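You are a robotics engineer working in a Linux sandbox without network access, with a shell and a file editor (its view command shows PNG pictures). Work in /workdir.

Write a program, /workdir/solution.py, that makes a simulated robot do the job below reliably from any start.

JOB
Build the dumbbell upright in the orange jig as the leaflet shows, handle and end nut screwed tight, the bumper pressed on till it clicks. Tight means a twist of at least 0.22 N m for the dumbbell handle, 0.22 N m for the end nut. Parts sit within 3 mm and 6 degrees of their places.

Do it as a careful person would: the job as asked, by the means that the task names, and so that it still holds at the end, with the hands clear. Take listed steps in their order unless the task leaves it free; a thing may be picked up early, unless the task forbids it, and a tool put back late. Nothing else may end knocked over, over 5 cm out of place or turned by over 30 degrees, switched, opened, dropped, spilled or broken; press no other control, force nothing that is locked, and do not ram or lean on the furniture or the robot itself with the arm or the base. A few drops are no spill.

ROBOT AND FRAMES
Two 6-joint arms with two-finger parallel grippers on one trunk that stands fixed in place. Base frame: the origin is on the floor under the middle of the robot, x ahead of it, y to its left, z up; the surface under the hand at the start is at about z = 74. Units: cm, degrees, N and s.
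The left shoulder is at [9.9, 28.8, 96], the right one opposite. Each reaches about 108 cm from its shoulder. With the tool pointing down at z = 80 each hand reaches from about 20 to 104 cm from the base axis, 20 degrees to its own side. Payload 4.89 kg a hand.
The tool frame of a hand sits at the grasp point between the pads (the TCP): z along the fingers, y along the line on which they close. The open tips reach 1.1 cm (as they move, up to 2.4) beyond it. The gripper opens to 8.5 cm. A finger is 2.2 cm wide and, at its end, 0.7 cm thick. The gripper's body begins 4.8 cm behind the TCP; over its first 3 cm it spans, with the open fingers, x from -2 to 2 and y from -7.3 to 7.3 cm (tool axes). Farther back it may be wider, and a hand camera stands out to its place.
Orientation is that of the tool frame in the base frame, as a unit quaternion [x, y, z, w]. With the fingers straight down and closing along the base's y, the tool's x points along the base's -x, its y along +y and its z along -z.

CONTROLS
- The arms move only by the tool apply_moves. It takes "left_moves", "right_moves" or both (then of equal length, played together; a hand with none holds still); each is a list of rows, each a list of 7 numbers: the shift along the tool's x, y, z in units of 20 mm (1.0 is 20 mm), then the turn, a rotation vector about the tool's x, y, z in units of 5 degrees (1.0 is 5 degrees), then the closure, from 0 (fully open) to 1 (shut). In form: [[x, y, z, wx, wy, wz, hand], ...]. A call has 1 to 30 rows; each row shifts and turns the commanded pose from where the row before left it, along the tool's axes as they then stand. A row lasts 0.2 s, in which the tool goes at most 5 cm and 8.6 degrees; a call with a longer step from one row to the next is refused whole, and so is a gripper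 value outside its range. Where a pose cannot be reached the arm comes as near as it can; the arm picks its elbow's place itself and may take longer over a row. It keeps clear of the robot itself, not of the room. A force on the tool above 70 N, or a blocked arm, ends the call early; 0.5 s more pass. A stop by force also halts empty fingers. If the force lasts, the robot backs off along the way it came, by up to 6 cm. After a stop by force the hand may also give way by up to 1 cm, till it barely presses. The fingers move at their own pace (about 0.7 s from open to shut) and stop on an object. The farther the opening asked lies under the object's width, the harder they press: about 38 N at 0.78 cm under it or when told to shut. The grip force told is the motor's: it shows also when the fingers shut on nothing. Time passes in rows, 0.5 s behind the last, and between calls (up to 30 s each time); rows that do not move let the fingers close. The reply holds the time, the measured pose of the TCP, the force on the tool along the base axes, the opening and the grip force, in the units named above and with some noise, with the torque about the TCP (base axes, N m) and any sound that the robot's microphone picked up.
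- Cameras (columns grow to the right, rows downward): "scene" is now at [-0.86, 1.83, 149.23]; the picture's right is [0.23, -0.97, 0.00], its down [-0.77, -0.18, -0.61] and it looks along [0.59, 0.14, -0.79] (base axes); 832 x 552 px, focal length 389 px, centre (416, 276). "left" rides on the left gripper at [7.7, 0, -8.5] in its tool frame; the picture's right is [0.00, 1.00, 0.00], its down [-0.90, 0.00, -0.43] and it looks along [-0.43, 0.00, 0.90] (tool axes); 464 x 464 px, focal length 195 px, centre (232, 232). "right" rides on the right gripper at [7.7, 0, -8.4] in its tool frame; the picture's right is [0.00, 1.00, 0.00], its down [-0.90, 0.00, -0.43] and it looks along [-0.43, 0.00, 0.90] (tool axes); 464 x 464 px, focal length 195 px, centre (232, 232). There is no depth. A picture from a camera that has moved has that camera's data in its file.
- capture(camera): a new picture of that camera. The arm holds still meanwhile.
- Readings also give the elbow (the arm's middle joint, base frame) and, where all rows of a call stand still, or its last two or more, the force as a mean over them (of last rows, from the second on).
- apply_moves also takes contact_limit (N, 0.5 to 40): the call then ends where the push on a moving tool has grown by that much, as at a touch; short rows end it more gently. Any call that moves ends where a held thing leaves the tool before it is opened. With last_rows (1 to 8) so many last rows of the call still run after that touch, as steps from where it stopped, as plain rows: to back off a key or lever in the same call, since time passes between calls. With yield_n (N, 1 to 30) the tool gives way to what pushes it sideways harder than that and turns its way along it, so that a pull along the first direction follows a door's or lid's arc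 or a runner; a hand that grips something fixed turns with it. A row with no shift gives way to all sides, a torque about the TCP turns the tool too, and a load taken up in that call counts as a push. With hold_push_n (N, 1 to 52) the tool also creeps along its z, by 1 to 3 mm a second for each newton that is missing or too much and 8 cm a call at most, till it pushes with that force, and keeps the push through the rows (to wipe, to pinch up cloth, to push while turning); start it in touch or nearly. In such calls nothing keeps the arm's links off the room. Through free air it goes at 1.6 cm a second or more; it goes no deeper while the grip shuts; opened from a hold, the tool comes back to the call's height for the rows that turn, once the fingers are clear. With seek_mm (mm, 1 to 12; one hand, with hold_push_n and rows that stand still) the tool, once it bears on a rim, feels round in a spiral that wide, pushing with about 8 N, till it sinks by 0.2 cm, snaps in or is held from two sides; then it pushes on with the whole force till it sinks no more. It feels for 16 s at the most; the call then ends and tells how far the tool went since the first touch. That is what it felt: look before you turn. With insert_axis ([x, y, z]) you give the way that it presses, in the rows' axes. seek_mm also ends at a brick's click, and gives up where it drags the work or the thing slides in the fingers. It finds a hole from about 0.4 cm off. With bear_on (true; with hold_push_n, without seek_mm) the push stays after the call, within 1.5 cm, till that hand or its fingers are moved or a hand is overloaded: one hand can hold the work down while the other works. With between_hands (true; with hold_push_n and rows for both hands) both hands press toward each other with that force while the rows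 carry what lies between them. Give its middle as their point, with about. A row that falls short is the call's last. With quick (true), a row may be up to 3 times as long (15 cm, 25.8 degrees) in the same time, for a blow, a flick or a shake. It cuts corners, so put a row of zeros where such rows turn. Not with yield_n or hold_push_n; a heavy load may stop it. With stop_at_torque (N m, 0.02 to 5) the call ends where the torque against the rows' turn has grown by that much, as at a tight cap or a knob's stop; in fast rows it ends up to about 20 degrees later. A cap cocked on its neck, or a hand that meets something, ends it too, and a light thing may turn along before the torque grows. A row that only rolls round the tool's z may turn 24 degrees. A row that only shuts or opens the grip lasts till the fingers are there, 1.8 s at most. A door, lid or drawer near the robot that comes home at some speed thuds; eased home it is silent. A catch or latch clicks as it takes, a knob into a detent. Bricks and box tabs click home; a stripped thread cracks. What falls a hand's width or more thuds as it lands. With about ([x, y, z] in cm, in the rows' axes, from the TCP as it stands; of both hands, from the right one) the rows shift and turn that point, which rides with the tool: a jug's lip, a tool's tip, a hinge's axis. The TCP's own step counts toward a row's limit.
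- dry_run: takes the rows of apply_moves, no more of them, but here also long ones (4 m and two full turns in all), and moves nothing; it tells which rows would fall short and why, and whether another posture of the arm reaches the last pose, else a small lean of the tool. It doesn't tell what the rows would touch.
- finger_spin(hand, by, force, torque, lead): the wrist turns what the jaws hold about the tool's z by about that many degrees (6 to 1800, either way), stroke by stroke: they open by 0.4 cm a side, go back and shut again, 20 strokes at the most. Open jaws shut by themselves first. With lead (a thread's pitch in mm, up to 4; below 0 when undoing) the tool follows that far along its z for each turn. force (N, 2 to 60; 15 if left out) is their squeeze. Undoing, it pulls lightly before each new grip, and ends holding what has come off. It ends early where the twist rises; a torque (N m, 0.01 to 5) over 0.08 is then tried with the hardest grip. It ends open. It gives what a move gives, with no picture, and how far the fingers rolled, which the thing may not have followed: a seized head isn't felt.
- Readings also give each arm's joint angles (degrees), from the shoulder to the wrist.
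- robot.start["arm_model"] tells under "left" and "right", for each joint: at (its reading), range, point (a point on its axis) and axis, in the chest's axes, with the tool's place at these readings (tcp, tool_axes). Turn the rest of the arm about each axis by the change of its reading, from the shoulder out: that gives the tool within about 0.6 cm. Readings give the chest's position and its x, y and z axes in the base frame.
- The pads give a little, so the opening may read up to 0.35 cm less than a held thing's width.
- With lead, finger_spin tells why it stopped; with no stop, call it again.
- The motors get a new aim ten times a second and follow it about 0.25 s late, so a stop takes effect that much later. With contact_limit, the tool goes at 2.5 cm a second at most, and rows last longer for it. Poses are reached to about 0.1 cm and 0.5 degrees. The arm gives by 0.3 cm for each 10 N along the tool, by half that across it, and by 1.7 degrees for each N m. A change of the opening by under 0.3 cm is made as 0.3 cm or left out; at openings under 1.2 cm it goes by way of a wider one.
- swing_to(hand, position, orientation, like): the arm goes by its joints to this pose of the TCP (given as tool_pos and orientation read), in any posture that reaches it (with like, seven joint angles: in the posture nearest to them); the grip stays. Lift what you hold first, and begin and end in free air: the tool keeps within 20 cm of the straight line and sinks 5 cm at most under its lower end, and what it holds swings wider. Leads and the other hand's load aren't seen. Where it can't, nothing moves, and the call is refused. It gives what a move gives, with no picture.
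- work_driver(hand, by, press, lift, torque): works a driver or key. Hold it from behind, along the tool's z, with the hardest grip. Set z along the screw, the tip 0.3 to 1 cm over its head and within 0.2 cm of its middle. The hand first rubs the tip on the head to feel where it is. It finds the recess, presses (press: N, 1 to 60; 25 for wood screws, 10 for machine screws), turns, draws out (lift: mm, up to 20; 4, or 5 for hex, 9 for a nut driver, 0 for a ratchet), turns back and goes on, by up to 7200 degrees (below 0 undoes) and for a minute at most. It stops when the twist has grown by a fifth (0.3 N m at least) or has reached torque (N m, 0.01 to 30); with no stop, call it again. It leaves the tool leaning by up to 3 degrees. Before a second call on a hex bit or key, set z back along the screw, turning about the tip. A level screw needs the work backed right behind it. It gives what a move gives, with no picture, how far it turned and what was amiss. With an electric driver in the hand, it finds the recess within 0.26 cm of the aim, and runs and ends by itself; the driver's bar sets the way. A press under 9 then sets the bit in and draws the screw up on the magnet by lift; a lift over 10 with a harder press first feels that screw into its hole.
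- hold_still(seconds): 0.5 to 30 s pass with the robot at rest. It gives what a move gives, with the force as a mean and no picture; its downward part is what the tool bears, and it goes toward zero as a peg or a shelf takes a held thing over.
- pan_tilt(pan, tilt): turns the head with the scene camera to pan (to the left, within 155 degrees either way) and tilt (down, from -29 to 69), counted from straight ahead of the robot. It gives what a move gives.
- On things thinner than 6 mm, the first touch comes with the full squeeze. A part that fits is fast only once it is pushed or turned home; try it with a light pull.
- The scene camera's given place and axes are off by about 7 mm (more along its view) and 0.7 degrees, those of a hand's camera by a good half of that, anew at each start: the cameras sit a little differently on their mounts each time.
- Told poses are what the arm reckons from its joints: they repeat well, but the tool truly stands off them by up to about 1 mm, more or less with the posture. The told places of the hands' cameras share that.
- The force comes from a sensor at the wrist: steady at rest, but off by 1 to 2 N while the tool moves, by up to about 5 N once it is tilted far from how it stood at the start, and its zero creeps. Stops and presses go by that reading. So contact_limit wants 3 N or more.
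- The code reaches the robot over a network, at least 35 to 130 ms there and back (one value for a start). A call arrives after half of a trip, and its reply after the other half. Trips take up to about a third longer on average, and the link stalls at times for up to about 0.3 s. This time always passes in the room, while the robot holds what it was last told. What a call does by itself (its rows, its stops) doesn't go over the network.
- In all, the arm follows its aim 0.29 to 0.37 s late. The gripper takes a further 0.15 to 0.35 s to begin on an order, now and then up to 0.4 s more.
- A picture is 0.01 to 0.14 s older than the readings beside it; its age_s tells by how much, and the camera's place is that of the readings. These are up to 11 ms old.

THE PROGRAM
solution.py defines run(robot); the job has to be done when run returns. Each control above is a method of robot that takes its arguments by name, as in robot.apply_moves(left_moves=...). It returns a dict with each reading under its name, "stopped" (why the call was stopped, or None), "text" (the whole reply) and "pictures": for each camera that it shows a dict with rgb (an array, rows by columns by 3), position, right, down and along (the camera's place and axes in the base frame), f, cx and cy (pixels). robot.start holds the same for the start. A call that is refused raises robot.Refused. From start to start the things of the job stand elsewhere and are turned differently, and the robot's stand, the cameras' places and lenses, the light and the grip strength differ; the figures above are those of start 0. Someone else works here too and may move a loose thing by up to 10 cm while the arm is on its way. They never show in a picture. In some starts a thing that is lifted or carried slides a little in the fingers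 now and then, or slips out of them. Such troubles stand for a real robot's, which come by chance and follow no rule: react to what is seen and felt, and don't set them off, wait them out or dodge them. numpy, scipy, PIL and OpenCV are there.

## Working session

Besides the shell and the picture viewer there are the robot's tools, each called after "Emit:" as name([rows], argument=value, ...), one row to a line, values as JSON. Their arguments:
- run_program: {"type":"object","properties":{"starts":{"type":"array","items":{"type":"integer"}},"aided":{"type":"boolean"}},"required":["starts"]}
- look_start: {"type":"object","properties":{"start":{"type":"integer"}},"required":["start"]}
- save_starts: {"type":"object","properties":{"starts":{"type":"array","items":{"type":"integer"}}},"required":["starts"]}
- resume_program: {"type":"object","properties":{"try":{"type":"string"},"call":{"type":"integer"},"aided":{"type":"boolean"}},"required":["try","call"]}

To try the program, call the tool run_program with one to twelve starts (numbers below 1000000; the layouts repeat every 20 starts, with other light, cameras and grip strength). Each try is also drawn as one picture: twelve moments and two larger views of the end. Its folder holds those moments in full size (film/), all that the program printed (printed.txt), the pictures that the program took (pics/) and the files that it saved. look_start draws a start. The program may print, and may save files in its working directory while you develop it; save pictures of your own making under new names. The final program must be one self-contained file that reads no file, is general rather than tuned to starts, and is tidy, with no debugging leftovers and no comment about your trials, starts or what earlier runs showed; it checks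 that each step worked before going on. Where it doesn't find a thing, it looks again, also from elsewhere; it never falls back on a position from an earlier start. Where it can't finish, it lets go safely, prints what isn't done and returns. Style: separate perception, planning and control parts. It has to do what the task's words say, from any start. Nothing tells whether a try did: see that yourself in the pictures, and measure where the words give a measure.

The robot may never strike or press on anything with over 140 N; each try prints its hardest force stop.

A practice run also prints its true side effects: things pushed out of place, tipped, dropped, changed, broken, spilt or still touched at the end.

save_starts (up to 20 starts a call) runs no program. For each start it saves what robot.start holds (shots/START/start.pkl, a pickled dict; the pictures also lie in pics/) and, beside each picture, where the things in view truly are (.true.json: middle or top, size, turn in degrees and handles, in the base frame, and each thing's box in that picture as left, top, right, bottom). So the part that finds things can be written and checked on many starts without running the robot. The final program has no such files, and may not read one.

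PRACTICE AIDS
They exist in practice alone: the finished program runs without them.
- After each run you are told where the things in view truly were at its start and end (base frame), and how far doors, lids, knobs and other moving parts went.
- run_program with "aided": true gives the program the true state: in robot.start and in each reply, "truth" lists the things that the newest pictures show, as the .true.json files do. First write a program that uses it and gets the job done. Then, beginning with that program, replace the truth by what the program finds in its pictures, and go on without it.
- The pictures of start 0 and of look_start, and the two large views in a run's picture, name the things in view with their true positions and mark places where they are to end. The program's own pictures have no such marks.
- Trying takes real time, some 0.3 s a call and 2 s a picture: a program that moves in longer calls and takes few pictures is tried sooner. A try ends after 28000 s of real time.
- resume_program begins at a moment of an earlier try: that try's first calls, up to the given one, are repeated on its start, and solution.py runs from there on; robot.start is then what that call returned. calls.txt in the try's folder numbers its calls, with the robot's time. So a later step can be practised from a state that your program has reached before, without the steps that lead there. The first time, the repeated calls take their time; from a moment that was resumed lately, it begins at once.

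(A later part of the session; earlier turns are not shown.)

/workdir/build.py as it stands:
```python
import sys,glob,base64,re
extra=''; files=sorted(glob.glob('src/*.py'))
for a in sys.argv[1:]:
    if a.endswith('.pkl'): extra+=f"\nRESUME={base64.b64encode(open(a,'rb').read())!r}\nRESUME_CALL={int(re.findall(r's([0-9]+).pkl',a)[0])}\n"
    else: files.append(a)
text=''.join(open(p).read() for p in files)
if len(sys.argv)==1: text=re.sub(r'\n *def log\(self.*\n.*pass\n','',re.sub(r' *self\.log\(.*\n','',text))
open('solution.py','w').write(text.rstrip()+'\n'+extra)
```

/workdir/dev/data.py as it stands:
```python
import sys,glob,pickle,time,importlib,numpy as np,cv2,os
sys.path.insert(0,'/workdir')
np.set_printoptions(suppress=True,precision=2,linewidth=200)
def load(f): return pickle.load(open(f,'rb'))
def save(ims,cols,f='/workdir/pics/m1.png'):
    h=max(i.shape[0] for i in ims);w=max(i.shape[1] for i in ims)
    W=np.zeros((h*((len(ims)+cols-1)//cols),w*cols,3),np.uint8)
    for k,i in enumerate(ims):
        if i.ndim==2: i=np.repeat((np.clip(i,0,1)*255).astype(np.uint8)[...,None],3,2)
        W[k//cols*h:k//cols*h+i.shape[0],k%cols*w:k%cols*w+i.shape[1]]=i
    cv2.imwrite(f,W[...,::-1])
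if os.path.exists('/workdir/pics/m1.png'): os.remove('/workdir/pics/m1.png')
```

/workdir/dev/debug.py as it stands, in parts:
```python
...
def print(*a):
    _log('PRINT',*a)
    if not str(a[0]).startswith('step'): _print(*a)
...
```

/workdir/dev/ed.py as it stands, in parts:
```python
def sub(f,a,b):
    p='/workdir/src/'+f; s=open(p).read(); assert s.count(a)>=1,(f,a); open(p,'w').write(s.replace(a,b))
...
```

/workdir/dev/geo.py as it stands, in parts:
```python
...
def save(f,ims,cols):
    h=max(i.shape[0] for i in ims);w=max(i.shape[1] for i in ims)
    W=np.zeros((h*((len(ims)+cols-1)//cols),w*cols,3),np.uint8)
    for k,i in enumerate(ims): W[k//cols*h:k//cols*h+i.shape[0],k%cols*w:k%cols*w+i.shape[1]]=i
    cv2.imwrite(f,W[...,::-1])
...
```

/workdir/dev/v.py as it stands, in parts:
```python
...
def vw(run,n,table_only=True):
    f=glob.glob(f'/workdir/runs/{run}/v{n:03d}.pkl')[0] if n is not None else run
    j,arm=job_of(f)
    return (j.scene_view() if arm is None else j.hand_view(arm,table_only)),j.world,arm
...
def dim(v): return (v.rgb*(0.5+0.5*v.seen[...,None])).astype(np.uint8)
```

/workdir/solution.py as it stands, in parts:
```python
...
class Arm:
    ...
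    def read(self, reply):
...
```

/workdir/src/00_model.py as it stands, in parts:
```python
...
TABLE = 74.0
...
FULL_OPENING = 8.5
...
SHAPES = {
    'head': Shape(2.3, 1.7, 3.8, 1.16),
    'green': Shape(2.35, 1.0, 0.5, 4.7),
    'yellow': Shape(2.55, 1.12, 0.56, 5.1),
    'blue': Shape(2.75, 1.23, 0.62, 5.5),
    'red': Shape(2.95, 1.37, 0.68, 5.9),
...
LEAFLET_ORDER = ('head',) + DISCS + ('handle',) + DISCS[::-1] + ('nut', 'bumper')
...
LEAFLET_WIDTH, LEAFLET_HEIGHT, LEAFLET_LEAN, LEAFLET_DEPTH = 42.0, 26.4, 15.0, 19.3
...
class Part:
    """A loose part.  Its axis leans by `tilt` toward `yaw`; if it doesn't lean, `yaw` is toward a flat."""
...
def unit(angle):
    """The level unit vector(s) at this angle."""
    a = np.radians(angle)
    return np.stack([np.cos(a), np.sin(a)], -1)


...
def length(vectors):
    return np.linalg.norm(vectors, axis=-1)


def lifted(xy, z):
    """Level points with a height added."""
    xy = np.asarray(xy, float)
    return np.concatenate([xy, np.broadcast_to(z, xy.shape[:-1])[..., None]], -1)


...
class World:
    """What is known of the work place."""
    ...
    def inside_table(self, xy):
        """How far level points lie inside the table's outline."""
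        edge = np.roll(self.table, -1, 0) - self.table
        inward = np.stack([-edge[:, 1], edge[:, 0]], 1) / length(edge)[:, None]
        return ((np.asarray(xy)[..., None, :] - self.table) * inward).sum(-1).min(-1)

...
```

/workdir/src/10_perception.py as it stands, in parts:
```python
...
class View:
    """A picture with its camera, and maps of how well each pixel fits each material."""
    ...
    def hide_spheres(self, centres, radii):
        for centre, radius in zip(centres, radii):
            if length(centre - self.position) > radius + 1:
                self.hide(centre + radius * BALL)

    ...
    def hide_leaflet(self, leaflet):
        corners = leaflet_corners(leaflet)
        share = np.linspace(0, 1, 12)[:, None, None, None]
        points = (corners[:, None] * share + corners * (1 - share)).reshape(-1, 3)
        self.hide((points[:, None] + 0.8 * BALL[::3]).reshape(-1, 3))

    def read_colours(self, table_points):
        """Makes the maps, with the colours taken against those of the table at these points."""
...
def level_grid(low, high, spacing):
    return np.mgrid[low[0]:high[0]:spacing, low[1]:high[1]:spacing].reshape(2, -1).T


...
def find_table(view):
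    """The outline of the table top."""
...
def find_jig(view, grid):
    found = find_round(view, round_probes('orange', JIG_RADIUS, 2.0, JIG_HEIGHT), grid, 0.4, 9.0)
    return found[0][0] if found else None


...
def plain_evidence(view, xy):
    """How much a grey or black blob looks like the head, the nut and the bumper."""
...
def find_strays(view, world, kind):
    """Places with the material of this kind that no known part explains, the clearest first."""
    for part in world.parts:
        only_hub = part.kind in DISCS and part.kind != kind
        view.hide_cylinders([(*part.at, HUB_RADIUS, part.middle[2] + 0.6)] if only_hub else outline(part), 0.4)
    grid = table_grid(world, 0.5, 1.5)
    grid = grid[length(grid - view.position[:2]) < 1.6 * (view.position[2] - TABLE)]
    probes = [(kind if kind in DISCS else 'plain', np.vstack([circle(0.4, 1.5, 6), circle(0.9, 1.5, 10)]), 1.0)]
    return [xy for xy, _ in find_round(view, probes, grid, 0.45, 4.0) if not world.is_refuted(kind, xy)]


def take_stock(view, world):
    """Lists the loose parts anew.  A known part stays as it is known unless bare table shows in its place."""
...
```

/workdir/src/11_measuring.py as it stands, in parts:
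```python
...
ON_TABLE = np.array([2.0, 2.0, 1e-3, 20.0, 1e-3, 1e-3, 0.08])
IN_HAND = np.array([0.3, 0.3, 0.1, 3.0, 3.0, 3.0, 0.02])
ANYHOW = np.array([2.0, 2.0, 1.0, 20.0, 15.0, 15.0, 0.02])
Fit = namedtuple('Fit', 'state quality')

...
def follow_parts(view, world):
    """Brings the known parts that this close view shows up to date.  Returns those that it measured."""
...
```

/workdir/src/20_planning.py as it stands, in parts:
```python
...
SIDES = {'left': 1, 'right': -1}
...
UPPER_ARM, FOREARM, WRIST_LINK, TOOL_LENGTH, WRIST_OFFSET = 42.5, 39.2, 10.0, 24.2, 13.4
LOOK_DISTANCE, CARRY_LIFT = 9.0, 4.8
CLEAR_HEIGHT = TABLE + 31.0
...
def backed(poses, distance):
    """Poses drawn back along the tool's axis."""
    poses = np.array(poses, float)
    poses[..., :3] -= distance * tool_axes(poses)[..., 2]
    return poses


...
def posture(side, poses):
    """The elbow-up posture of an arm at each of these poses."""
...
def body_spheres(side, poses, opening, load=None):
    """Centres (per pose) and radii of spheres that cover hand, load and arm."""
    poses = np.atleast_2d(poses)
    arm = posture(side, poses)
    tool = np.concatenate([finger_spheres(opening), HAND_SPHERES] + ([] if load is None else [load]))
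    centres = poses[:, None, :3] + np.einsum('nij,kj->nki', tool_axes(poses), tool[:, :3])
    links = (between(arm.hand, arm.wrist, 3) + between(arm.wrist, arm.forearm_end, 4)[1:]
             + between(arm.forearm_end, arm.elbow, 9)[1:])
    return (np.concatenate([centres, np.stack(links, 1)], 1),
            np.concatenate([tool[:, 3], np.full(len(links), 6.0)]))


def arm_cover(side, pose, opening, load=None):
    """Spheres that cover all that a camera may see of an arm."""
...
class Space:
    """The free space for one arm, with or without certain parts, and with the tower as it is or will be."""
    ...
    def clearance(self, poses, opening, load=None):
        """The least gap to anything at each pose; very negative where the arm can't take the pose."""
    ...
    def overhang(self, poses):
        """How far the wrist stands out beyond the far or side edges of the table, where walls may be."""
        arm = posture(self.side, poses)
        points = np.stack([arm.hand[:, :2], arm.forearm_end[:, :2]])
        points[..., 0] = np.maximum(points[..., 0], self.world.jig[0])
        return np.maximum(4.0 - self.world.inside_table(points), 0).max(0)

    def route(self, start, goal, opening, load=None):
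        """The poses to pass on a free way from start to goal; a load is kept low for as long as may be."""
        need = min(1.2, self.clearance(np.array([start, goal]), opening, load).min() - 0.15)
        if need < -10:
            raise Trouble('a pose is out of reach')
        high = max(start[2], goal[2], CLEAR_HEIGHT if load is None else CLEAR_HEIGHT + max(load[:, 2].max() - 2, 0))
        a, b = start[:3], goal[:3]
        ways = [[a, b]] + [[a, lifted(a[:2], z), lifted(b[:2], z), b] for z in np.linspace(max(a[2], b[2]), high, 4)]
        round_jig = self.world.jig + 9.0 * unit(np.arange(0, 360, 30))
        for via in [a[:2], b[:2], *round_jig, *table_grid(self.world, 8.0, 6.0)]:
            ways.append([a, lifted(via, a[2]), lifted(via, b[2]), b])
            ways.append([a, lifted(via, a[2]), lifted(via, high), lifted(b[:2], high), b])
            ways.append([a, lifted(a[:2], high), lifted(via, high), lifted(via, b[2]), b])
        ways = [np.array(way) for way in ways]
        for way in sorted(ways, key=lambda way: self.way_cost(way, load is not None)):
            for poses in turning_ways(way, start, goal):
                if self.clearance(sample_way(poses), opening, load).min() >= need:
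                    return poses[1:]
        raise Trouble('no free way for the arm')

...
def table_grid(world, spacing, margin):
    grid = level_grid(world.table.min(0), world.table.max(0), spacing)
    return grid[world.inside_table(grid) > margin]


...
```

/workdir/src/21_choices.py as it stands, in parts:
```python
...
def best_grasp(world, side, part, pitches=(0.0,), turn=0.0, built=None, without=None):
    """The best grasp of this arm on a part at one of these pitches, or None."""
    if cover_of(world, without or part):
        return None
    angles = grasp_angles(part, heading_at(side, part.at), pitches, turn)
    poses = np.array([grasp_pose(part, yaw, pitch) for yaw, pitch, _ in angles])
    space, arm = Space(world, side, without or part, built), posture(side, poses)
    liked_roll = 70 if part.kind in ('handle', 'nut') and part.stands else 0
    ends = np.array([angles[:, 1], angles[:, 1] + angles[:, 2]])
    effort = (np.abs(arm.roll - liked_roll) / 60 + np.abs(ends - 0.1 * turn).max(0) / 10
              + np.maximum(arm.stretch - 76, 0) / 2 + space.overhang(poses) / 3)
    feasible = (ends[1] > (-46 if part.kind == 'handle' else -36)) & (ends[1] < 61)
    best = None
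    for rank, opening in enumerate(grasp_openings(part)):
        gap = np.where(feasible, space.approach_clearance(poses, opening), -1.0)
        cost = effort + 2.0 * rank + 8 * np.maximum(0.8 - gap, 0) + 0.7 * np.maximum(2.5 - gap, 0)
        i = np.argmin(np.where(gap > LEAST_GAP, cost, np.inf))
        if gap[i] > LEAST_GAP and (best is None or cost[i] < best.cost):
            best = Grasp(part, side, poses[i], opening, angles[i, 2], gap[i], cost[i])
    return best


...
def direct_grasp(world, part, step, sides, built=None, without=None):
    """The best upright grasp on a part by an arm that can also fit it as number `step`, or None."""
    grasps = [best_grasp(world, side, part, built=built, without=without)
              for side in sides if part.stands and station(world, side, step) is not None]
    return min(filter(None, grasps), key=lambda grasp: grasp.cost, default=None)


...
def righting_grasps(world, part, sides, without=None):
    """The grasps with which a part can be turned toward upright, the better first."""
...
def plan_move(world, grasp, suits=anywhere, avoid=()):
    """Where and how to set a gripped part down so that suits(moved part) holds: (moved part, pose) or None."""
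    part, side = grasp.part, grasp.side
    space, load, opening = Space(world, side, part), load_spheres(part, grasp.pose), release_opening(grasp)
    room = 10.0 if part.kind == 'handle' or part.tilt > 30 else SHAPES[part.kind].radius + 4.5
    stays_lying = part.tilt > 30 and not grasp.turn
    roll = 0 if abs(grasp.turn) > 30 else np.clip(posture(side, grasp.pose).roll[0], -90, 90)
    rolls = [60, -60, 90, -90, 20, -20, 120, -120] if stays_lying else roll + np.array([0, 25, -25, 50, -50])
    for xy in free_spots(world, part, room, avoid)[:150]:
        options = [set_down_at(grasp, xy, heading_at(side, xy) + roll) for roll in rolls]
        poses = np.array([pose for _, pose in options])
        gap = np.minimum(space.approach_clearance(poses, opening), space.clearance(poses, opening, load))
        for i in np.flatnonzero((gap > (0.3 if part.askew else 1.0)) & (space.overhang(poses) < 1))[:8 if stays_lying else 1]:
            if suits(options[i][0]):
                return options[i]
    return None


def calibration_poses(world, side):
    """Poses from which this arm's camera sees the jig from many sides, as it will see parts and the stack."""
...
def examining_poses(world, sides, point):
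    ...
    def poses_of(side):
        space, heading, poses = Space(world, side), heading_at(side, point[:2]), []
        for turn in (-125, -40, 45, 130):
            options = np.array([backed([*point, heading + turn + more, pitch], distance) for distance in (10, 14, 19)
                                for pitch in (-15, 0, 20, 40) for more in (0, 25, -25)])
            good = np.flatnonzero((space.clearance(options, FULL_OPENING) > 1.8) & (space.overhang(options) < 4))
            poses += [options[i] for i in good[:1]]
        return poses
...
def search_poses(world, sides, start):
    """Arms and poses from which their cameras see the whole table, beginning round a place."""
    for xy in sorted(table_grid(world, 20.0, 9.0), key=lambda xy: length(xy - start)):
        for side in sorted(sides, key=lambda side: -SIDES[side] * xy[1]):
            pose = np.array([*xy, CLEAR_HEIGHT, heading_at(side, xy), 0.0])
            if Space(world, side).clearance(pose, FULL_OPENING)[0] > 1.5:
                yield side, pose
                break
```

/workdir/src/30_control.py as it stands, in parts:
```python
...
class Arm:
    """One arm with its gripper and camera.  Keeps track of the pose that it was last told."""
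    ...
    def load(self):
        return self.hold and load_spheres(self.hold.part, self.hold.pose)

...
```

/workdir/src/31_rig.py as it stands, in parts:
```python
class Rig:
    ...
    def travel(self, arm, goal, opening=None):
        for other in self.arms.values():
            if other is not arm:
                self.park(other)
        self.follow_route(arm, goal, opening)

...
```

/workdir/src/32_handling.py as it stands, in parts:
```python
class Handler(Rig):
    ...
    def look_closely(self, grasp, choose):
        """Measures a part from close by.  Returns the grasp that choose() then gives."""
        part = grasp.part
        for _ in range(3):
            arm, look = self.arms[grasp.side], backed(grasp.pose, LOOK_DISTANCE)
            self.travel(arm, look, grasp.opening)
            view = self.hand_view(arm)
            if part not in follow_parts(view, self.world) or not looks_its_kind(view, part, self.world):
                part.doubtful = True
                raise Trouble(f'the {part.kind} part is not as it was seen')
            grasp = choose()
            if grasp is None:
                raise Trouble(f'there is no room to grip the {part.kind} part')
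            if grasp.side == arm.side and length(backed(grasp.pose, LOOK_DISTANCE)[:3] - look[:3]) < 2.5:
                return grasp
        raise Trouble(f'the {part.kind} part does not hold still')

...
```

```bash
cd /workdir && cat > /tmp/a.py <<'E'
from v import *
v1,w,arm=vw('023_start24',20)
p=[p for p in w.parts if p.kind=='nut'][0]; print(p, w.table, w.leaflet)
m=follow_parts(v1,w); print([(q.kind,q.at,q.score) for q in m], p in w.parts, p.at,p.score)
print(plain_evidence(v1,p.at))
v2,w2,_=vw('023_start24',58)
take_stock(v2,w2); st=find_strays(v2,w2,'bumper'); print(st, w2.table)
save([dim(v1),dim(v2)],2)
E
dev/py /tmp/a.py
```

```text
Part(kind='nut', at=array([50.44, 17.41]), yaw=0.0, tilt=0.0, rise=0.0, score=0.798553466796875, doubtful=False) [[ 18.6  -47.99]
 [ 99.27 -46.7 ]
 [ 97.36  73.46]
 [ 16.69  72.18]] [75.63 25.22 -0.84]
[('green', array([53.09,  2.59]), np.float64(0.9852941176470589)), ('blue', array([44.81,  7.81]), np.float64(0.8676470588235294)), ('nut', array([51.61, 17.59]), np.float64(0.8125))] True [51.61 17.59] 0.8125
{'head': np.float32(1.590043), 'nut': np.float32(1.2647525), 'bumper': np.float32(-1.590043)}
[array([96.33, 68.87]), array([96.35, 62.12]), array([96.36, 58.31]), array([ 97.89, -10.36]), array([ 97.89, -14.36]), array([97.39,  1.51]), array([ 98.39, -45.64]), array([ 97.89, -19.11]), array([ 97.89, -23.11]), array([ 97.89, -27.36]), array([97.39, -3.49])] [[ 18.6  -47.99]
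 [ 99.27 -46.7 ]
 [ 97.36  73.46]
 [ 16.69  72.18]]
```

View /workdir/pics/m1.png

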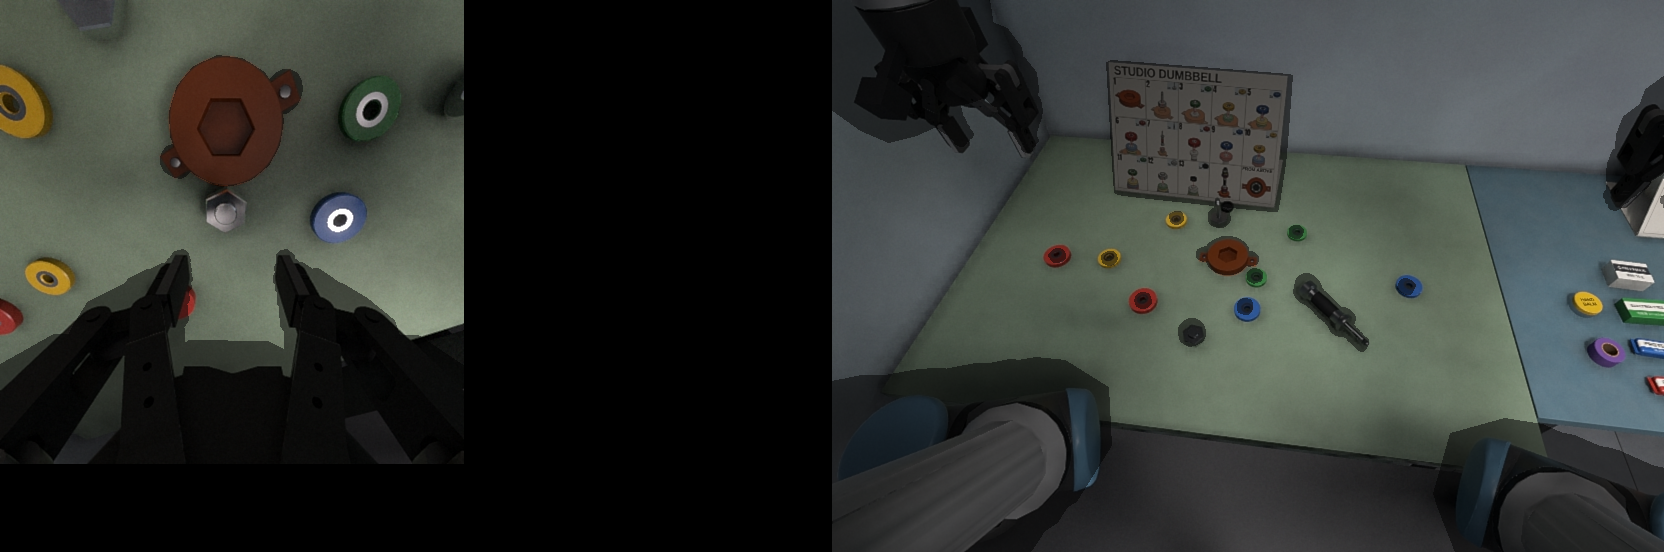

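```bash
cd /workdir && cat > /tmp/e.py <<'E'
from ed import *
sub('src/20_planning.py','''        """How far the wrist stands out beyond the far or side edges of the table, where walls may be."""
        arm = posture(self.side, poses)
        points = np.stack([arm.hand[:, :2], arm.forearm_end[:, :2]])
        points[..., 0] = np.maximum(points[..., 0], self.world.jig[0])
        return np.maximum(4.0 - self.world.inside_table(points), 0).max(0)
''','''        """How far the hand, and the arm, come too near the far or side edges of the table, where walls may be."""
        centres, radii = body_spheres(self.side, poses, FULL_OPENING)
        points = np.stack([np.maximum(centres[..., 0], self.world.jig[0]), centres[..., 1]], -1)
        beyond = np.maximum(radii + 1.5 - self.world.inside_table(points), 0)
        return beyond[:, radii < LINK_RADIUS].max(1), beyond[:, :-8].max(1)
''')
sub('src/20_planning.py','np.full(len(links), 6.0)','np.full(len(links), LINK_RADIUS)')
sub('src/20_planning.py','LOOK_DISTANCE, CARRY_LIFT = 9.0, 4.8','LINK_RADIUS, LOOK_DISTANCE, CARRY_LIFT = 6.0, 9.0, 4.8')
sub('src/20_planning.py','*table_grid(self.world, 8.0, 6.0)]','*table_grid(self.world, 7.0, 14.0)]')
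sub('src/21_choices.py','''    effort = (np.abs(arm.roll - liked_roll) / 60 + np.abs(ends - 0.1 * turn).max(0) / 10
              + np.maximum(arm.stretch - 76, 0) / 2 + space.overhang(poses) / 3)
    feasible = (ends[1] > (-46 if part.kind == 'handle' else -36)) & (ends[1] < 61)
''','''    hand_out, arm_out = np.maximum(space.overhang(poses), space.overhang(backed(poses, LOOK_DISTANCE)))
    effort = (np.abs(arm.roll - liked_roll) / 60 + np.abs(ends - 0.1 * turn).max(0) / 10
              + np.maximum(arm.stretch - 76, 0) / 2 + arm_out)
    feasible = (ends[1] > (-46 if part.kind == 'handle' else -36)) & (ends[1] < 61) & (hand_out == 0)
''')
sub('src/21_choices.py','''        for i in np.flatnonzero((gap > (0.3 if part.askew else 1.0)) & (space.overhang(poses) < 1))[:8 if stays_lying else 1]:
''','''        free = (gap > (0.3 if part.askew else 1.0)) & (space.overhang(backed(poses, LOOK_DISTANCE))[1] == 0)
        for i in np.flatnonzero(free)[:8 if stays_lying else 1]:
''')
sub('src/21_choices.py','(space.overhang(options) < 4))','(space.overhang(options)[1] == 0))')
sub('src/21_choices.py','''            if Space(world, side).clearance(pose, FULL_OPENING)[0] > 1.5:
''','''            space = Space(world, side)
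            if space.clearance(pose, FULL_OPENING)[0] > 1.5 and space.overhang(pose)[1][0] == 0:
''')
sub('src/21_choices.py','table_grid(world, 20.0, 9.0)','table_grid(world, 18.0, 12.0)')
sub('src/10_perception.py','grid = table_grid(world, 0.5, 1.5)\n','grid = table_grid(world, 0.5, 5.0)\n')
sub('src/32_handling.py','''            arm, look = self.arms[grasp.side], backed(grasp.pose, LOOK_DISTANCE)
            self.travel(arm, look, grasp.opening)
''','''            arm, expected = self.arms[grasp.side], part.at
            self.travel(arm, backed(grasp.pose, LOOK_DISTANCE), grasp.opening)
''')
sub('src/32_handling.py','if grasp.side == arm.side and length(backed(grasp.pose, LOOK_DISTANCE)[:3] - look[:3]) < 2.5:','if length(part.at - expected) < 2.0:')
sub('src/11_measuring.py','''IN_HAND = np.array([0.3, 0.3, 0.1, 3.0, 3.0, 3.0, 0.02])
ANYHOW = np.array([2.0, 2.0, 1.0, 20.0, 15.0, 15.0, 0.02])
''','')
E
grep -n 'IN_HAND\|ANYHOW' src/*.py; dev/py /tmp/e.py; cat dev/ed.py; ls dev; ls shots | head -30
```

```text
src/11_measuring.py:5:IN_HAND = np.array([0.3, 0.3, 0.1, 3.0, 3.0, 3.0, 0.02])
src/11_measuring.py:6:ANYHOW = np.array([2.0, 2.0, 1.0, 20.0, 15.0, 15.0, 0.02])
def sub(f,a,b):
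    p='/workdir/src/'+f; s=open(p).read(); assert s.count(a)>=1,(f,a); open(p,'w').write(s.replace(a,b))
def cut(f,a,b,new):
    p='/workdir/src/'+f; s=open(p).read(); i=s.index(a); j=s.index(b,i) if b else len(s); open(p,'w').write(s[:i]+new+s[j:])
base.py
bias.py
cal0.pkl
cal16.pkl
collect.py
data.py
debug.py
ed.py
exp_drop.py
falls.py
fit.py
geo.py
mont.py
mont2.py
py
sum.py
sum2.py
t1.py
t2.py
t3.py
t4.py
t5.py
t6.py
t7.py
t8.py
t9.py
t_cal.py
t_ex.py
t_scene.py
v.py
0
1
10
11
12
13
14
15
16
17
18
19
2
3
4
5
6
7
8
9Traceback (most recent call last):
  File "/tmp/e.py", line 2, in <module>
    sub('src/20_planning.py','''        """How far the wrist stands out beyond the far or side edges of the table, where walls may be."""
    ~~~^^^^^^^^^^^^^^^^^^^^^^^^^^^^^^^^^^^^^^^^^^^^^^^^^^^^^^^^^^^^^^^^^^^^^^^^^^^^^^^^^^^^^^^^^^^^^^^^^^^^^^^^^^^^^^^^^^^^^^^^^^^^^^^^^^
            arm = posture(self.side, poses)
            ^^^^^^^^^^^^^^^^^^^^^^^^^^^^^^^
    ...<7 lines>...
            return beyond[:, radii < LINK_RADIUS].max(1), beyond[:, :-8].max(1)
            ^^^^^^^^^^^^^^^^^^^^^^^^^^^^^^^^^^^^^^^^^^^^^^^^^^^^^^^^^^^^^^^^^^^
    ''')
    ^^^^
  File "/workdir/dev/ed.py", line 2, in sub
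    p='/workdir/src/'+f; s=open(p).read(); assert s.count(a)>=1,(f,a); open(p,'w').write(s.replace(a,b))
                           ~~~~^^^
FileNotFoundError: [Errno 2] No such file or directory: '/workdir/src/src/20_planning.py'
```

```bash
cd /workdir && sed -i "s#'src/#'#g" /tmp/e.py && dev/py /tmp/e.py && cat dev/t9.py | head -40; cat dev/t_scene.py | head -40
```

```text
from t_cal import *
C=load('cal16.pkl'); Z={}
for d,(w,M) in C.items():
  T=toparts(things(load(d+'/scene.pkl')))[0]
  for side in SIDES:
    for f in glob.glob(f'{d}/*_{side}*.pkl'):
        o=load(f); v,g=handview(o,w,M[side])
        for i,q in enumerate(T):
            uv=v.project(lifted(q.at,75))
            if q.kind in DISCS and abs(uv-[232,200]).max()<120 and length(lifted(q.at,75)-v.position)<28 and v.sample(v.seen,circle(3.2,75)+[*q.at,0]).min()>.9:
                s=measure(v,q.kind,[*(q.at+.15),74,0,0,0,0],ON_TABLE).state; s[6]=0
                e=part_edges(q.kind); P,Tn=edges_in_view(v,e,s); at,ac,pw=seek_edges(v,2*v.maps['chroma'],P,Tn,2)
                out=v.project(P+.01*lifted(e[:,3:5],0))-v.project(P); r=((at-v.project(P))*ac).sum(1)/(out*ac).sum(1)*.01
                fc=((v.position[:2]-P[:,:2])*e[:,3:5]).sum(1); o_=np.arange(len(e))<48
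                Z.setdefault(q.kind,[]).append([np.median(r[m&(pw>0)]) if (m&(pw>0)).any() else np.nan for m in(o_&(fc<-2),o_&(abs(fc)<2),o_&(fc>2),~o_&(fc<0),~o_&(fc>0))])
for k,a in Z.items(): print(k,np.nanmedian(a,0),np.nanstd(a,0))
from data import *
os.system('cd /workdir; python build.py')
from solution import *
exec(open('/workdir/dev/collect.py').read().split('def run')[0])
def scene(P,poses):
    v=View(P,np.zeros(6),0); w=World()
    for side,(pose,op) in poses.items():
        v.hide_spheres(*arm_cover(side,pose,op))
    v.read_colours(lifted(level_grid((40,-25),(85,35),1.),TABLE))
    w.table=find_table(v); grid=table_grid(w,.5,2.5)
    w.leaflet=find_leaflet(v,table_grid(w,1.,5.))
    if w.leaflet is not None: v.hide_leaflet(w.leaflet)
    w.jig=find_jig(v,grid)
    if w.jig is not None: v.hide_cylinders(w.tower(),.4)
    w.parts=find_parts(v,grid,w); return v,w
def report(name,w,T,leaf):
    off=np.median([min((q.at-p.at for q in w.parts if q.kind==p.kind),key=length,default=np.zeros(2)) for p in T],0)
    bad=[];E=[]
    for p in T:
        q=min((q for q in w.parts if q.kind==p.kind),key=lambda q:length(q.at-off-p.at),default=None)
        e=99 if q is None else length(q.at-off-p.at)
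        if e>1.5 or (p.kind=='handle' and (abs(wrap(q.yaw-p.yaw))>20 or not q.lying)): bad.append((p.kind,round(float(e),1)))
        else: E.append(e)
    print(name,'off',off,'max',round(max(E),2),'leaf',None if leaf is None or w.leaflet is None else w.leaflet-leaf-[*off,0],'tab',(w.table.max(0)-w.table.min(0)).round(),'jig',None if w.jig is None else (w.jig-w.table.mean(0)).round(1),'sc',{k:round(min([p.score for p in w.parts if p.kind in ks],default=0),2) for k,ks in (('d',DISCS),('h',['handle']),('p',PLAIN_KINDS))},bad,'' if w.leaflet is not None else 'NOLEAF')
if __name__=='__main__':
    import json
    for d in sorted(glob.glob('/workdir/runs/016_*')):
        o=load(d+'/scene.pkl'); t=time.time(); v,w=scene(o['P'],{s:(park_pose(s),8.5) for s in SIDES})
        n=int(d.split('start')[1])%20
        T,leaf=toparts(json.load(open(f'/workdir/shots/{n}/pics/000_scene.true.json'))['things']); report(d[-8:]+' %.1fs'%(time.time()-t),w,T,leaf)
    for n in range(20):
        o=load(f'/workdir/shots/{n}/start.pkl')
        class R: start=o
        v,w=scene(o['pictures']['scene'],{s:(Arm(R,s).pose,8.5) for s in SIDES})
        T,leaf=toparts(json.load(open(f'/workdir/shots/{n}/pics/000_scene.true.json'))['things']); report(n,w,T,leaf)
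```

```bash
cd /workdir && sed -n 1,25p dev/collect.py | cut -c1-220; python - <<'E'
import json
T=json.load(open('/workdir/shots/4/pics/000_scene.true.json'))['things']
for t in T: print({k:v for k,v in t.items() if k!='box'})
E
```

```text
import pickle
def rec(name,o,arm=None):
    P=list(o['pictures'].values())[0]
    pickle.dump(dict(P=P,truth=o.get('truth'),arm=None if arm is None else (arm.side,arm.position,arm.axes,arm.opening,arm.pose)),open(name+'.pkl','wb'))
def things(o):
    T=o['truth']; return T.get('things',T) if isinstance(T,dict) else T
def toparts(T):
    out=[];leaf=None
    for t in T:
        n=t['name'];c=np.array(t['centre'][:2])
        if n=='leaflet':
            a=t['yaw']+90; leaf=np.array([*(c-unit(a)*LEAFLET_DEPTH/2),a])
        for k in SHAPES:
            if k in n.split():
                if k=='handle': out.append(Part(k,c-unit(t['yaw'])*(8.72-6.45),t['yaw'],True))
                else: out.append(Part(k,c,t['yaw']))
    return out,leaf
def run(robot):
    rng=np.random.default_rng(int(robot.start['left_tool_pos'][0]*100))
    arms={s:Arm(robot,s) for s in SIDES}
    for a in arms.values():
        a.go(a.at_height(max(108,a.pose[2]))); a.go(park_pose(a.side))
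    o=robot.capture(camera='scene'); rec('scene',o)
    w=World(); w.parts,_=toparts(things(o)); w.leaflet=toparts(things(robot.start))[1]
    P=o['pictures']['scene']; L=np.log(cv2.GaussianBlur(P['rgb'].astype(np.float32),(0,0),1)+8)
{'name': 'studded head', 'centre': [69.5, 17.8, 77.8], 'size': [4.0, 4.6, 7.6], 'yaw': -83.0, 'tilt': 0, 'foot_top_z': [74.0, 81.6]}
{'name': 'green weight disc', 'centre': [67.5, -1.5, 74.5], 'size': [4.7, 4.7, 1.0], 'yaw': -65.0, 'tilt': 0, 'foot_top_z': [74.0, 75.0]}
{'name': 'yellow weight disc', 'centre': [68.2, 28.3, 74.5], 'size': [5.1, 5.1, 1.1], 'yaw': 85.0, 'tilt': 0, 'foot_top_z': [74.0, 75.1]}
{'name': 'blue weight disc', 'centre': [54.6, -26.4, 74.6], 'size': [5.5, 5.5, 1.2], 'yaw': 6.0, 'tilt': 0, 'foot_top_z': [74.0, 75.2]}
{'name': 'red weight disc', 'centre': [53.8, 53.0, 74.7], 'size': [5.9, 5.9, 1.4], 'yaw': -28.0, 'tilt': 0, 'foot_top_z': [74.0, 75.4]}
{'name': 'red weight disc', 'centre': [44.1, 29.9, 74.7], 'size': [5.9, 5.9, 1.4], 'yaw': 1.0, 'tilt': 0, 'foot_top_z': [74.0, 75.4]}
{'name': 'blue weight disc', 'centre': [44.7, 7.7, 74.6], 'size': [5.5, 5.5, 1.2], 'yaw': 170.0, 'tilt': 0, 'foot_top_z': [74.0, 75.2]}
{'name': 'yellow weight disc', 'centre': [54.6, 40.9, 74.5], 'size': [5.1, 5.1, 1.1], 'yaw': -9.0, 'tilt': 0, 'foot_top_z': [74.0, 75.1]}
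{'name': 'green weight disc', 'centre': [53.0, 2.5, 74.5], 'size': [4.7, 4.7, 1.0], 'yaw': -177.0, 'tilt': 0, 'foot_top_z': [74.0, 75.0]}
{'name': 'dumbbell handle', 'centre': [44.7, -10.3, 75.9], 'size': [3.9, 3.9, 17.5], 'yaw': -128.0, 'tilt': 90, 'foot_top_z': [74.0, 77.9]}
{'name': 'end nut', 'centre': [51.5, 17.5, 75.2], 'size': [4.0, 4.6, 2.4], 'yaw': -64.0, 'tilt': 0, 'foot_top_z': [74.0, 76.4]}
{'name': 'end bumper', 'centre': [64.8, -17.4, 74.6], 'size': [3.3, 3.3, 1.2], 'yaw': 144.0, 'tilt': 0, 'foot_top_z': [74.0, 75.2]}
{'name': 'leaflet', 'centre': [85.9, 25.3, 87.3], 'size': [42.0, 19.3, 26.5], 'yaw': -92.0, 'tilt': 0, 'foot_top_z': [74.0, 100.5]}
```

```bash
cd /workdir && cat > dev/t_plan.py <<'E'
from v import *
import json,time
def layout(n):
    o=load(f'/workdir/shots/{n}/start.pkl')
    class R: start=o
    v=View(o['pictures']['scene'],np.zeros(6),0); w=World()
    for s in SIDES: v.hide_spheres(*arm_cover(s,Arm(R,s).pose,8.5))
    v.read_colours(lifted(level_grid((40,-25),(85,35),1.),TABLE))
    w.table=find_table(v); 
    for t in json.load(open(f'/workdir/shots/{n}/pics/000_scene.true.json'))['things']:
        nm=t['name'];c=np.array(t['centre'][:2])
        if nm=='leaflet': a=t['yaw']+90; w.leaflet=np.array([*(c-unit(a)*LEAFLET_DEPTH/2),a])
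        for k in SHAPES:
            if k in nm.split(): w.parts.append(Part(k,c-unit(t['yaw'])*(8.72-6.45),t['yaw'],90.) if k=='handle' else Part(k,c,t['yaw']))
    v.hide_leaflet(w.leaflet); w.jig=find_jig(v,table_grid(w,.5,3.)); 
    if w.jig is None: w.jig=w.table.mean(0)
    w.table=w.jig+np.array([[-40,-60],[40,-60],[40,60],[-40,60.]]); w.jig_yaw=90.
    return w
if __name__=='__main__':
  for n in range(20):
    w=layout(n); out=[]
    for p in w.parts:
        if p.kind=='handle':
            g=righting_grasps(w,p,list(SIDES)); g=g[0] if g else None
        else: g=direct_grasp(w,p,LEAFLET_ORDER.index(p.kind),list(SIDES),built=0)
        out.append(f"{p.kind[:3]}:-" if g is None else f"{p.kind[:3]}:{g.cost:.1f}"+('!%.1f'%Space(w,g.side).overhang(g.pose)[1][0] if Space(w,g.side).overhang(g.pose)[1][0] else ''))
    print(n,w.jig.round(),min(w.inside_table(p.at) for p in w.parts).round(),' '.join(out),[len(calibration_poses(w,s)) for s in SIDES],len(list(search_poses(w,list(SIDES),w.jig))))
E
dev/py dev/t_plan.py
```

```text
0 [68. 18.] 16.0 hea:0.0 gre:- yel:0.0 blu:0.0 red:0.0 red:0.0 blu:0.0 yel:0.0 gre:0.0 han:6.5 nut:0.5 bum:0.0 [9, 9] 13
1 [65. 14.] 18.0 hea:- gre:0.0 yel:0.0 blu:0.0 red:0.0 red:0.0 blu:0.0 yel:0.1 gre:0.4!0.4 han:- nut:0.3 bum:0.0 [9, 9] 12
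2 [59.  5.] 11.0 hea:0.0 gre:0.0 yel:0.0 blu:0.0 red:0.0 red:0.0 blu:0.0 yel:0.0 gre:0.0 han:8.1 nut:0.0 bum:0.0 [9, 9] 13
3 [70.  4.] 22.0 hea:0.0 gre:0.5 yel:0.0 blu:0.6 red:0.0 red:0.0 blu:0.0 yel:0.0 gre:0.0 han:7.7 nut:0.3 bum:0.0 [9, 9] 11
4 [59. 13.] 20.0 hea:0.0 gre:0.0 yel:0.0 blu:0.0 red:0.0 red:0.0 blu:0.0 yel:0.0 gre:0.0 han:6.5 nut:0.6 bum:0.0 [9, 9] 12
5 [60. 14.] 16.0 hea:0.0 gre:0.0 yel:0.0 blu:0.0 red:0.0 red:0.3 blu:0.0 yel:0.0 gre:0.0 han:6.0 nut:0.9 bum:0.0 [9, 9] 12Traceback (most recent call last):
  File "/workdir/dev/t_plan.py", line 21, in <module>
    w=layout(n); out=[]
  File "/workdir/dev/t_plan.py", line 15, in layout
    v.hide_leaflet(w.leaflet); w.jig=find_jig(v,table_grid(w,.5,3.));
    ~~~~~~~~~~~~~~^^^^^^^^^^^
  File "S", line 328, in hide_leaflet
  File "S", line 162, in leaflet_corners
TypeError: 'NoneType' object is not subscriptable
```

```bash
cd /workdir && sed -i 's/^    v.hide_leaflet(w.leaflet); w.jig=/    if w.leaflet is None: w.leaflet=np.array([95.,0,0])\n    v.hide_leaflet(w.leaflet); w.jig=/' dev/t_plan.py && dev/py dev/t_plan.py
```

```text
0 [68. 18.] 16.0 hea:0.0 gre:- yel:0.0 blu:0.0 red:0.0 red:0.0 blu:0.0 yel:0.0 gre:0.0 han:6.5 nut:0.5 bum:0.0 [9, 9] 13
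1 [65. 14.] 18.0 hea:- gre:0.0 yel:0.0 blu:0.0 red:0.0 red:0.0 blu:0.0 yel:0.1 gre:0.4!0.4 han:- nut:0.3 bum:0.0 [9, 9] 12
2 [59.  5.] 11.0 hea:0.0 gre:0.0 yel:0.0 blu:0.0 red:0.0 red:0.0 blu:0.0 yel:0.0 gre:0.0 han:8.1 nut:0.0 bum:0.0 [9, 9] 13
3 [70.  4.] 22.0 hea:0.0 gre:0.5 yel:0.0 blu:0.6 red:0.0 red:0.0 blu:0.0 yel:0.0 gre:0.0 han:7.7 nut:0.3 bum:0.0 [9, 9] 11
4 [59. 13.] 20.0 hea:0.0 gre:0.0 yel:0.0 blu:0.0 red:0.0 red:0.0 blu:0.0 yel:0.0 gre:0.0 han:6.5 nut:0.6 bum:0.0 [9, 9] 12
5 [60. 14.] 16.0 hea:0.0 gre:0.0 yel:0.0 blu:0.0 red:0.0 red:0.3 blu:0.0 yel:0.0 gre:0.0 han:6.0 nut:0.9 bum:0.0 [9, 9] 12
6 [69.  9.] 13.0 hea:0.3 gre:0.0 yel:0.0 blu:0.0 red:0.0 red:0.0 blu:1.1 yel:0.0 gre:0.0 han:6.3 nut:0.1 bum:0.7 [9, 9] 11
7 [70. 13.] 18.0 hea:0.0 gre:0.0 yel:0.0 blu:0.2 red:0.0 red:0.0 blu:0.0 yel:0.4 gre:- han:7.0 nut:1.1 bum:0.6 [9, 9] 11
8 [62. 20.] 21.0 hea:0.0 gre:- yel:0.0 blu:0.0 red:0.9 red:0.0 blu:0.0 yel:0.0 gre:0.0 han:6.7 nut:0.3 bum:1.6 [9, 9] 13
9 [59. -0.] 16.0 hea:0.0 gre:0.0 yel:0.0 blu:0.0 red:1.0 red:0.0 blu:- yel:0.0 gre:0.0 han:5.5 nut:0.2 bum:0.0 [9, 9] 14
10 [63. 14.] 18.0 hea:0.0 gre:0.0 yel:0.0 blu:0.0 red:0.0 red:0.0 blu:0.0 yel:0.0 gre:0.0 han:- nut:0.2 bum:0.0 [9, 9] 12
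11 [60. 10.] 14.0 hea:0.0 gre:0.0 yel:0.0 blu:0.0 red:0.2 red:0.0 blu:0.0 yel:0.0 gre:0.0 han:6.4 nut:0.1 bum:0.0 [9, 9] 12
12 [61. 18.] 14.0 hea:0.0 gre:0.0 yel:0.0 blu:0.0 red:- red:0.0 blu:0.0 yel:0.0 gre:0.0 han:- nut:0.1 bum:0.0 [9, 9] 13
13 [64. 15.] 17.0 hea:0.0 gre:0.1 yel:0.0 blu:0.0 red:1.2 red:0.0 blu:0.0 yel:0.0 gre:0.0 han:- nut:2.6 bum:0.0 [9, 9] 13
14 [61.  4.] 18.0 hea:0.0 gre:0.0 yel:0.0 blu:0.0 red:0.0 red:0.0 blu:0.0 yel:0.0 gre:0.0 han:7.9 nut:0.0 bum:0.0 [9, 9] 14
15 [60. 18.] 18.0 hea:0.4 gre:0.0 yel:0.0 blu:0.0 red:0.0 red:0.0 blu:0.0 yel:0.0 gre:0.0 han:5.4 nut:0.1 bum:0.0 [9, 9] 13
16 [65. 14.] 19.0 hea:0.0 gre:0.0 yel:0.0 blu:0.0 red:0.0 red:0.4 blu:0.0 yel:0.0 gre:0.0 han:- nut:0.2 bum:0.7 [9, 9] 12
17 [69.  0.] 16.0 hea:0.0 gre:0.7 yel:0.0 blu:0.0 red:0.0 red:0.0 blu:0.0 yel:0.0 gre:0.0 han:- nut:- bum:0.6 [9, 9] 12
18 [68. -3.] 19.0 hea:0.0 gre:0.0 yel:0.0 blu:0.0 red:0.0 red:0.0 blu:0.0 yel:0.0 gre:- han:7.0 nut:0.3 bum:0.0 [9, 9] 14
19 [57.  7.] 13.0 hea:0.0 gre:0.1 yel:0.0 blu:0.0 red:0.0 red:0.0 blu:0.0 yel:0.0 gre:0.0 han:7.3 nut:0.0 bum:0.0 [9, 9] 12
```

```bash
cd /workdir && python build.py dev/debug.py && python -c "import ast;ast.parse(open('solution.py').read())" && cat dev/sum.py
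```

```text
import sys,glob,re
for d in sorted(glob.glob('/workdir/runs/'+sys.argv[1]+'*')):
    L=open(d+'/log.txt').read().split('\n'); print('==',d[-12:],L[-2][:7])
    for l in L:
        m=re.search(r'touch (\w+) \((.*?)\) (\S+) (\S+)',l)
        if m:
            k,n,h,rim=m.groups(); h=float(h)
            exp={'handle':0.56,'nut':1.0,'bumper':0.5}.get(k,0.03)
            if abs(h-exp)>0.15 or n!='0, 0' or k=='bumper': print(' ',l[7:].split('[')[0])
        elif re.search(r'PRINT|  ! |push|press|top |seek|stack None|pull False|examine|found|twists .{22}',l) and 'sank and bears' not in l: print(' ',l[7:150].replace('stopped in row','row').replace(' hand)',')'))
```

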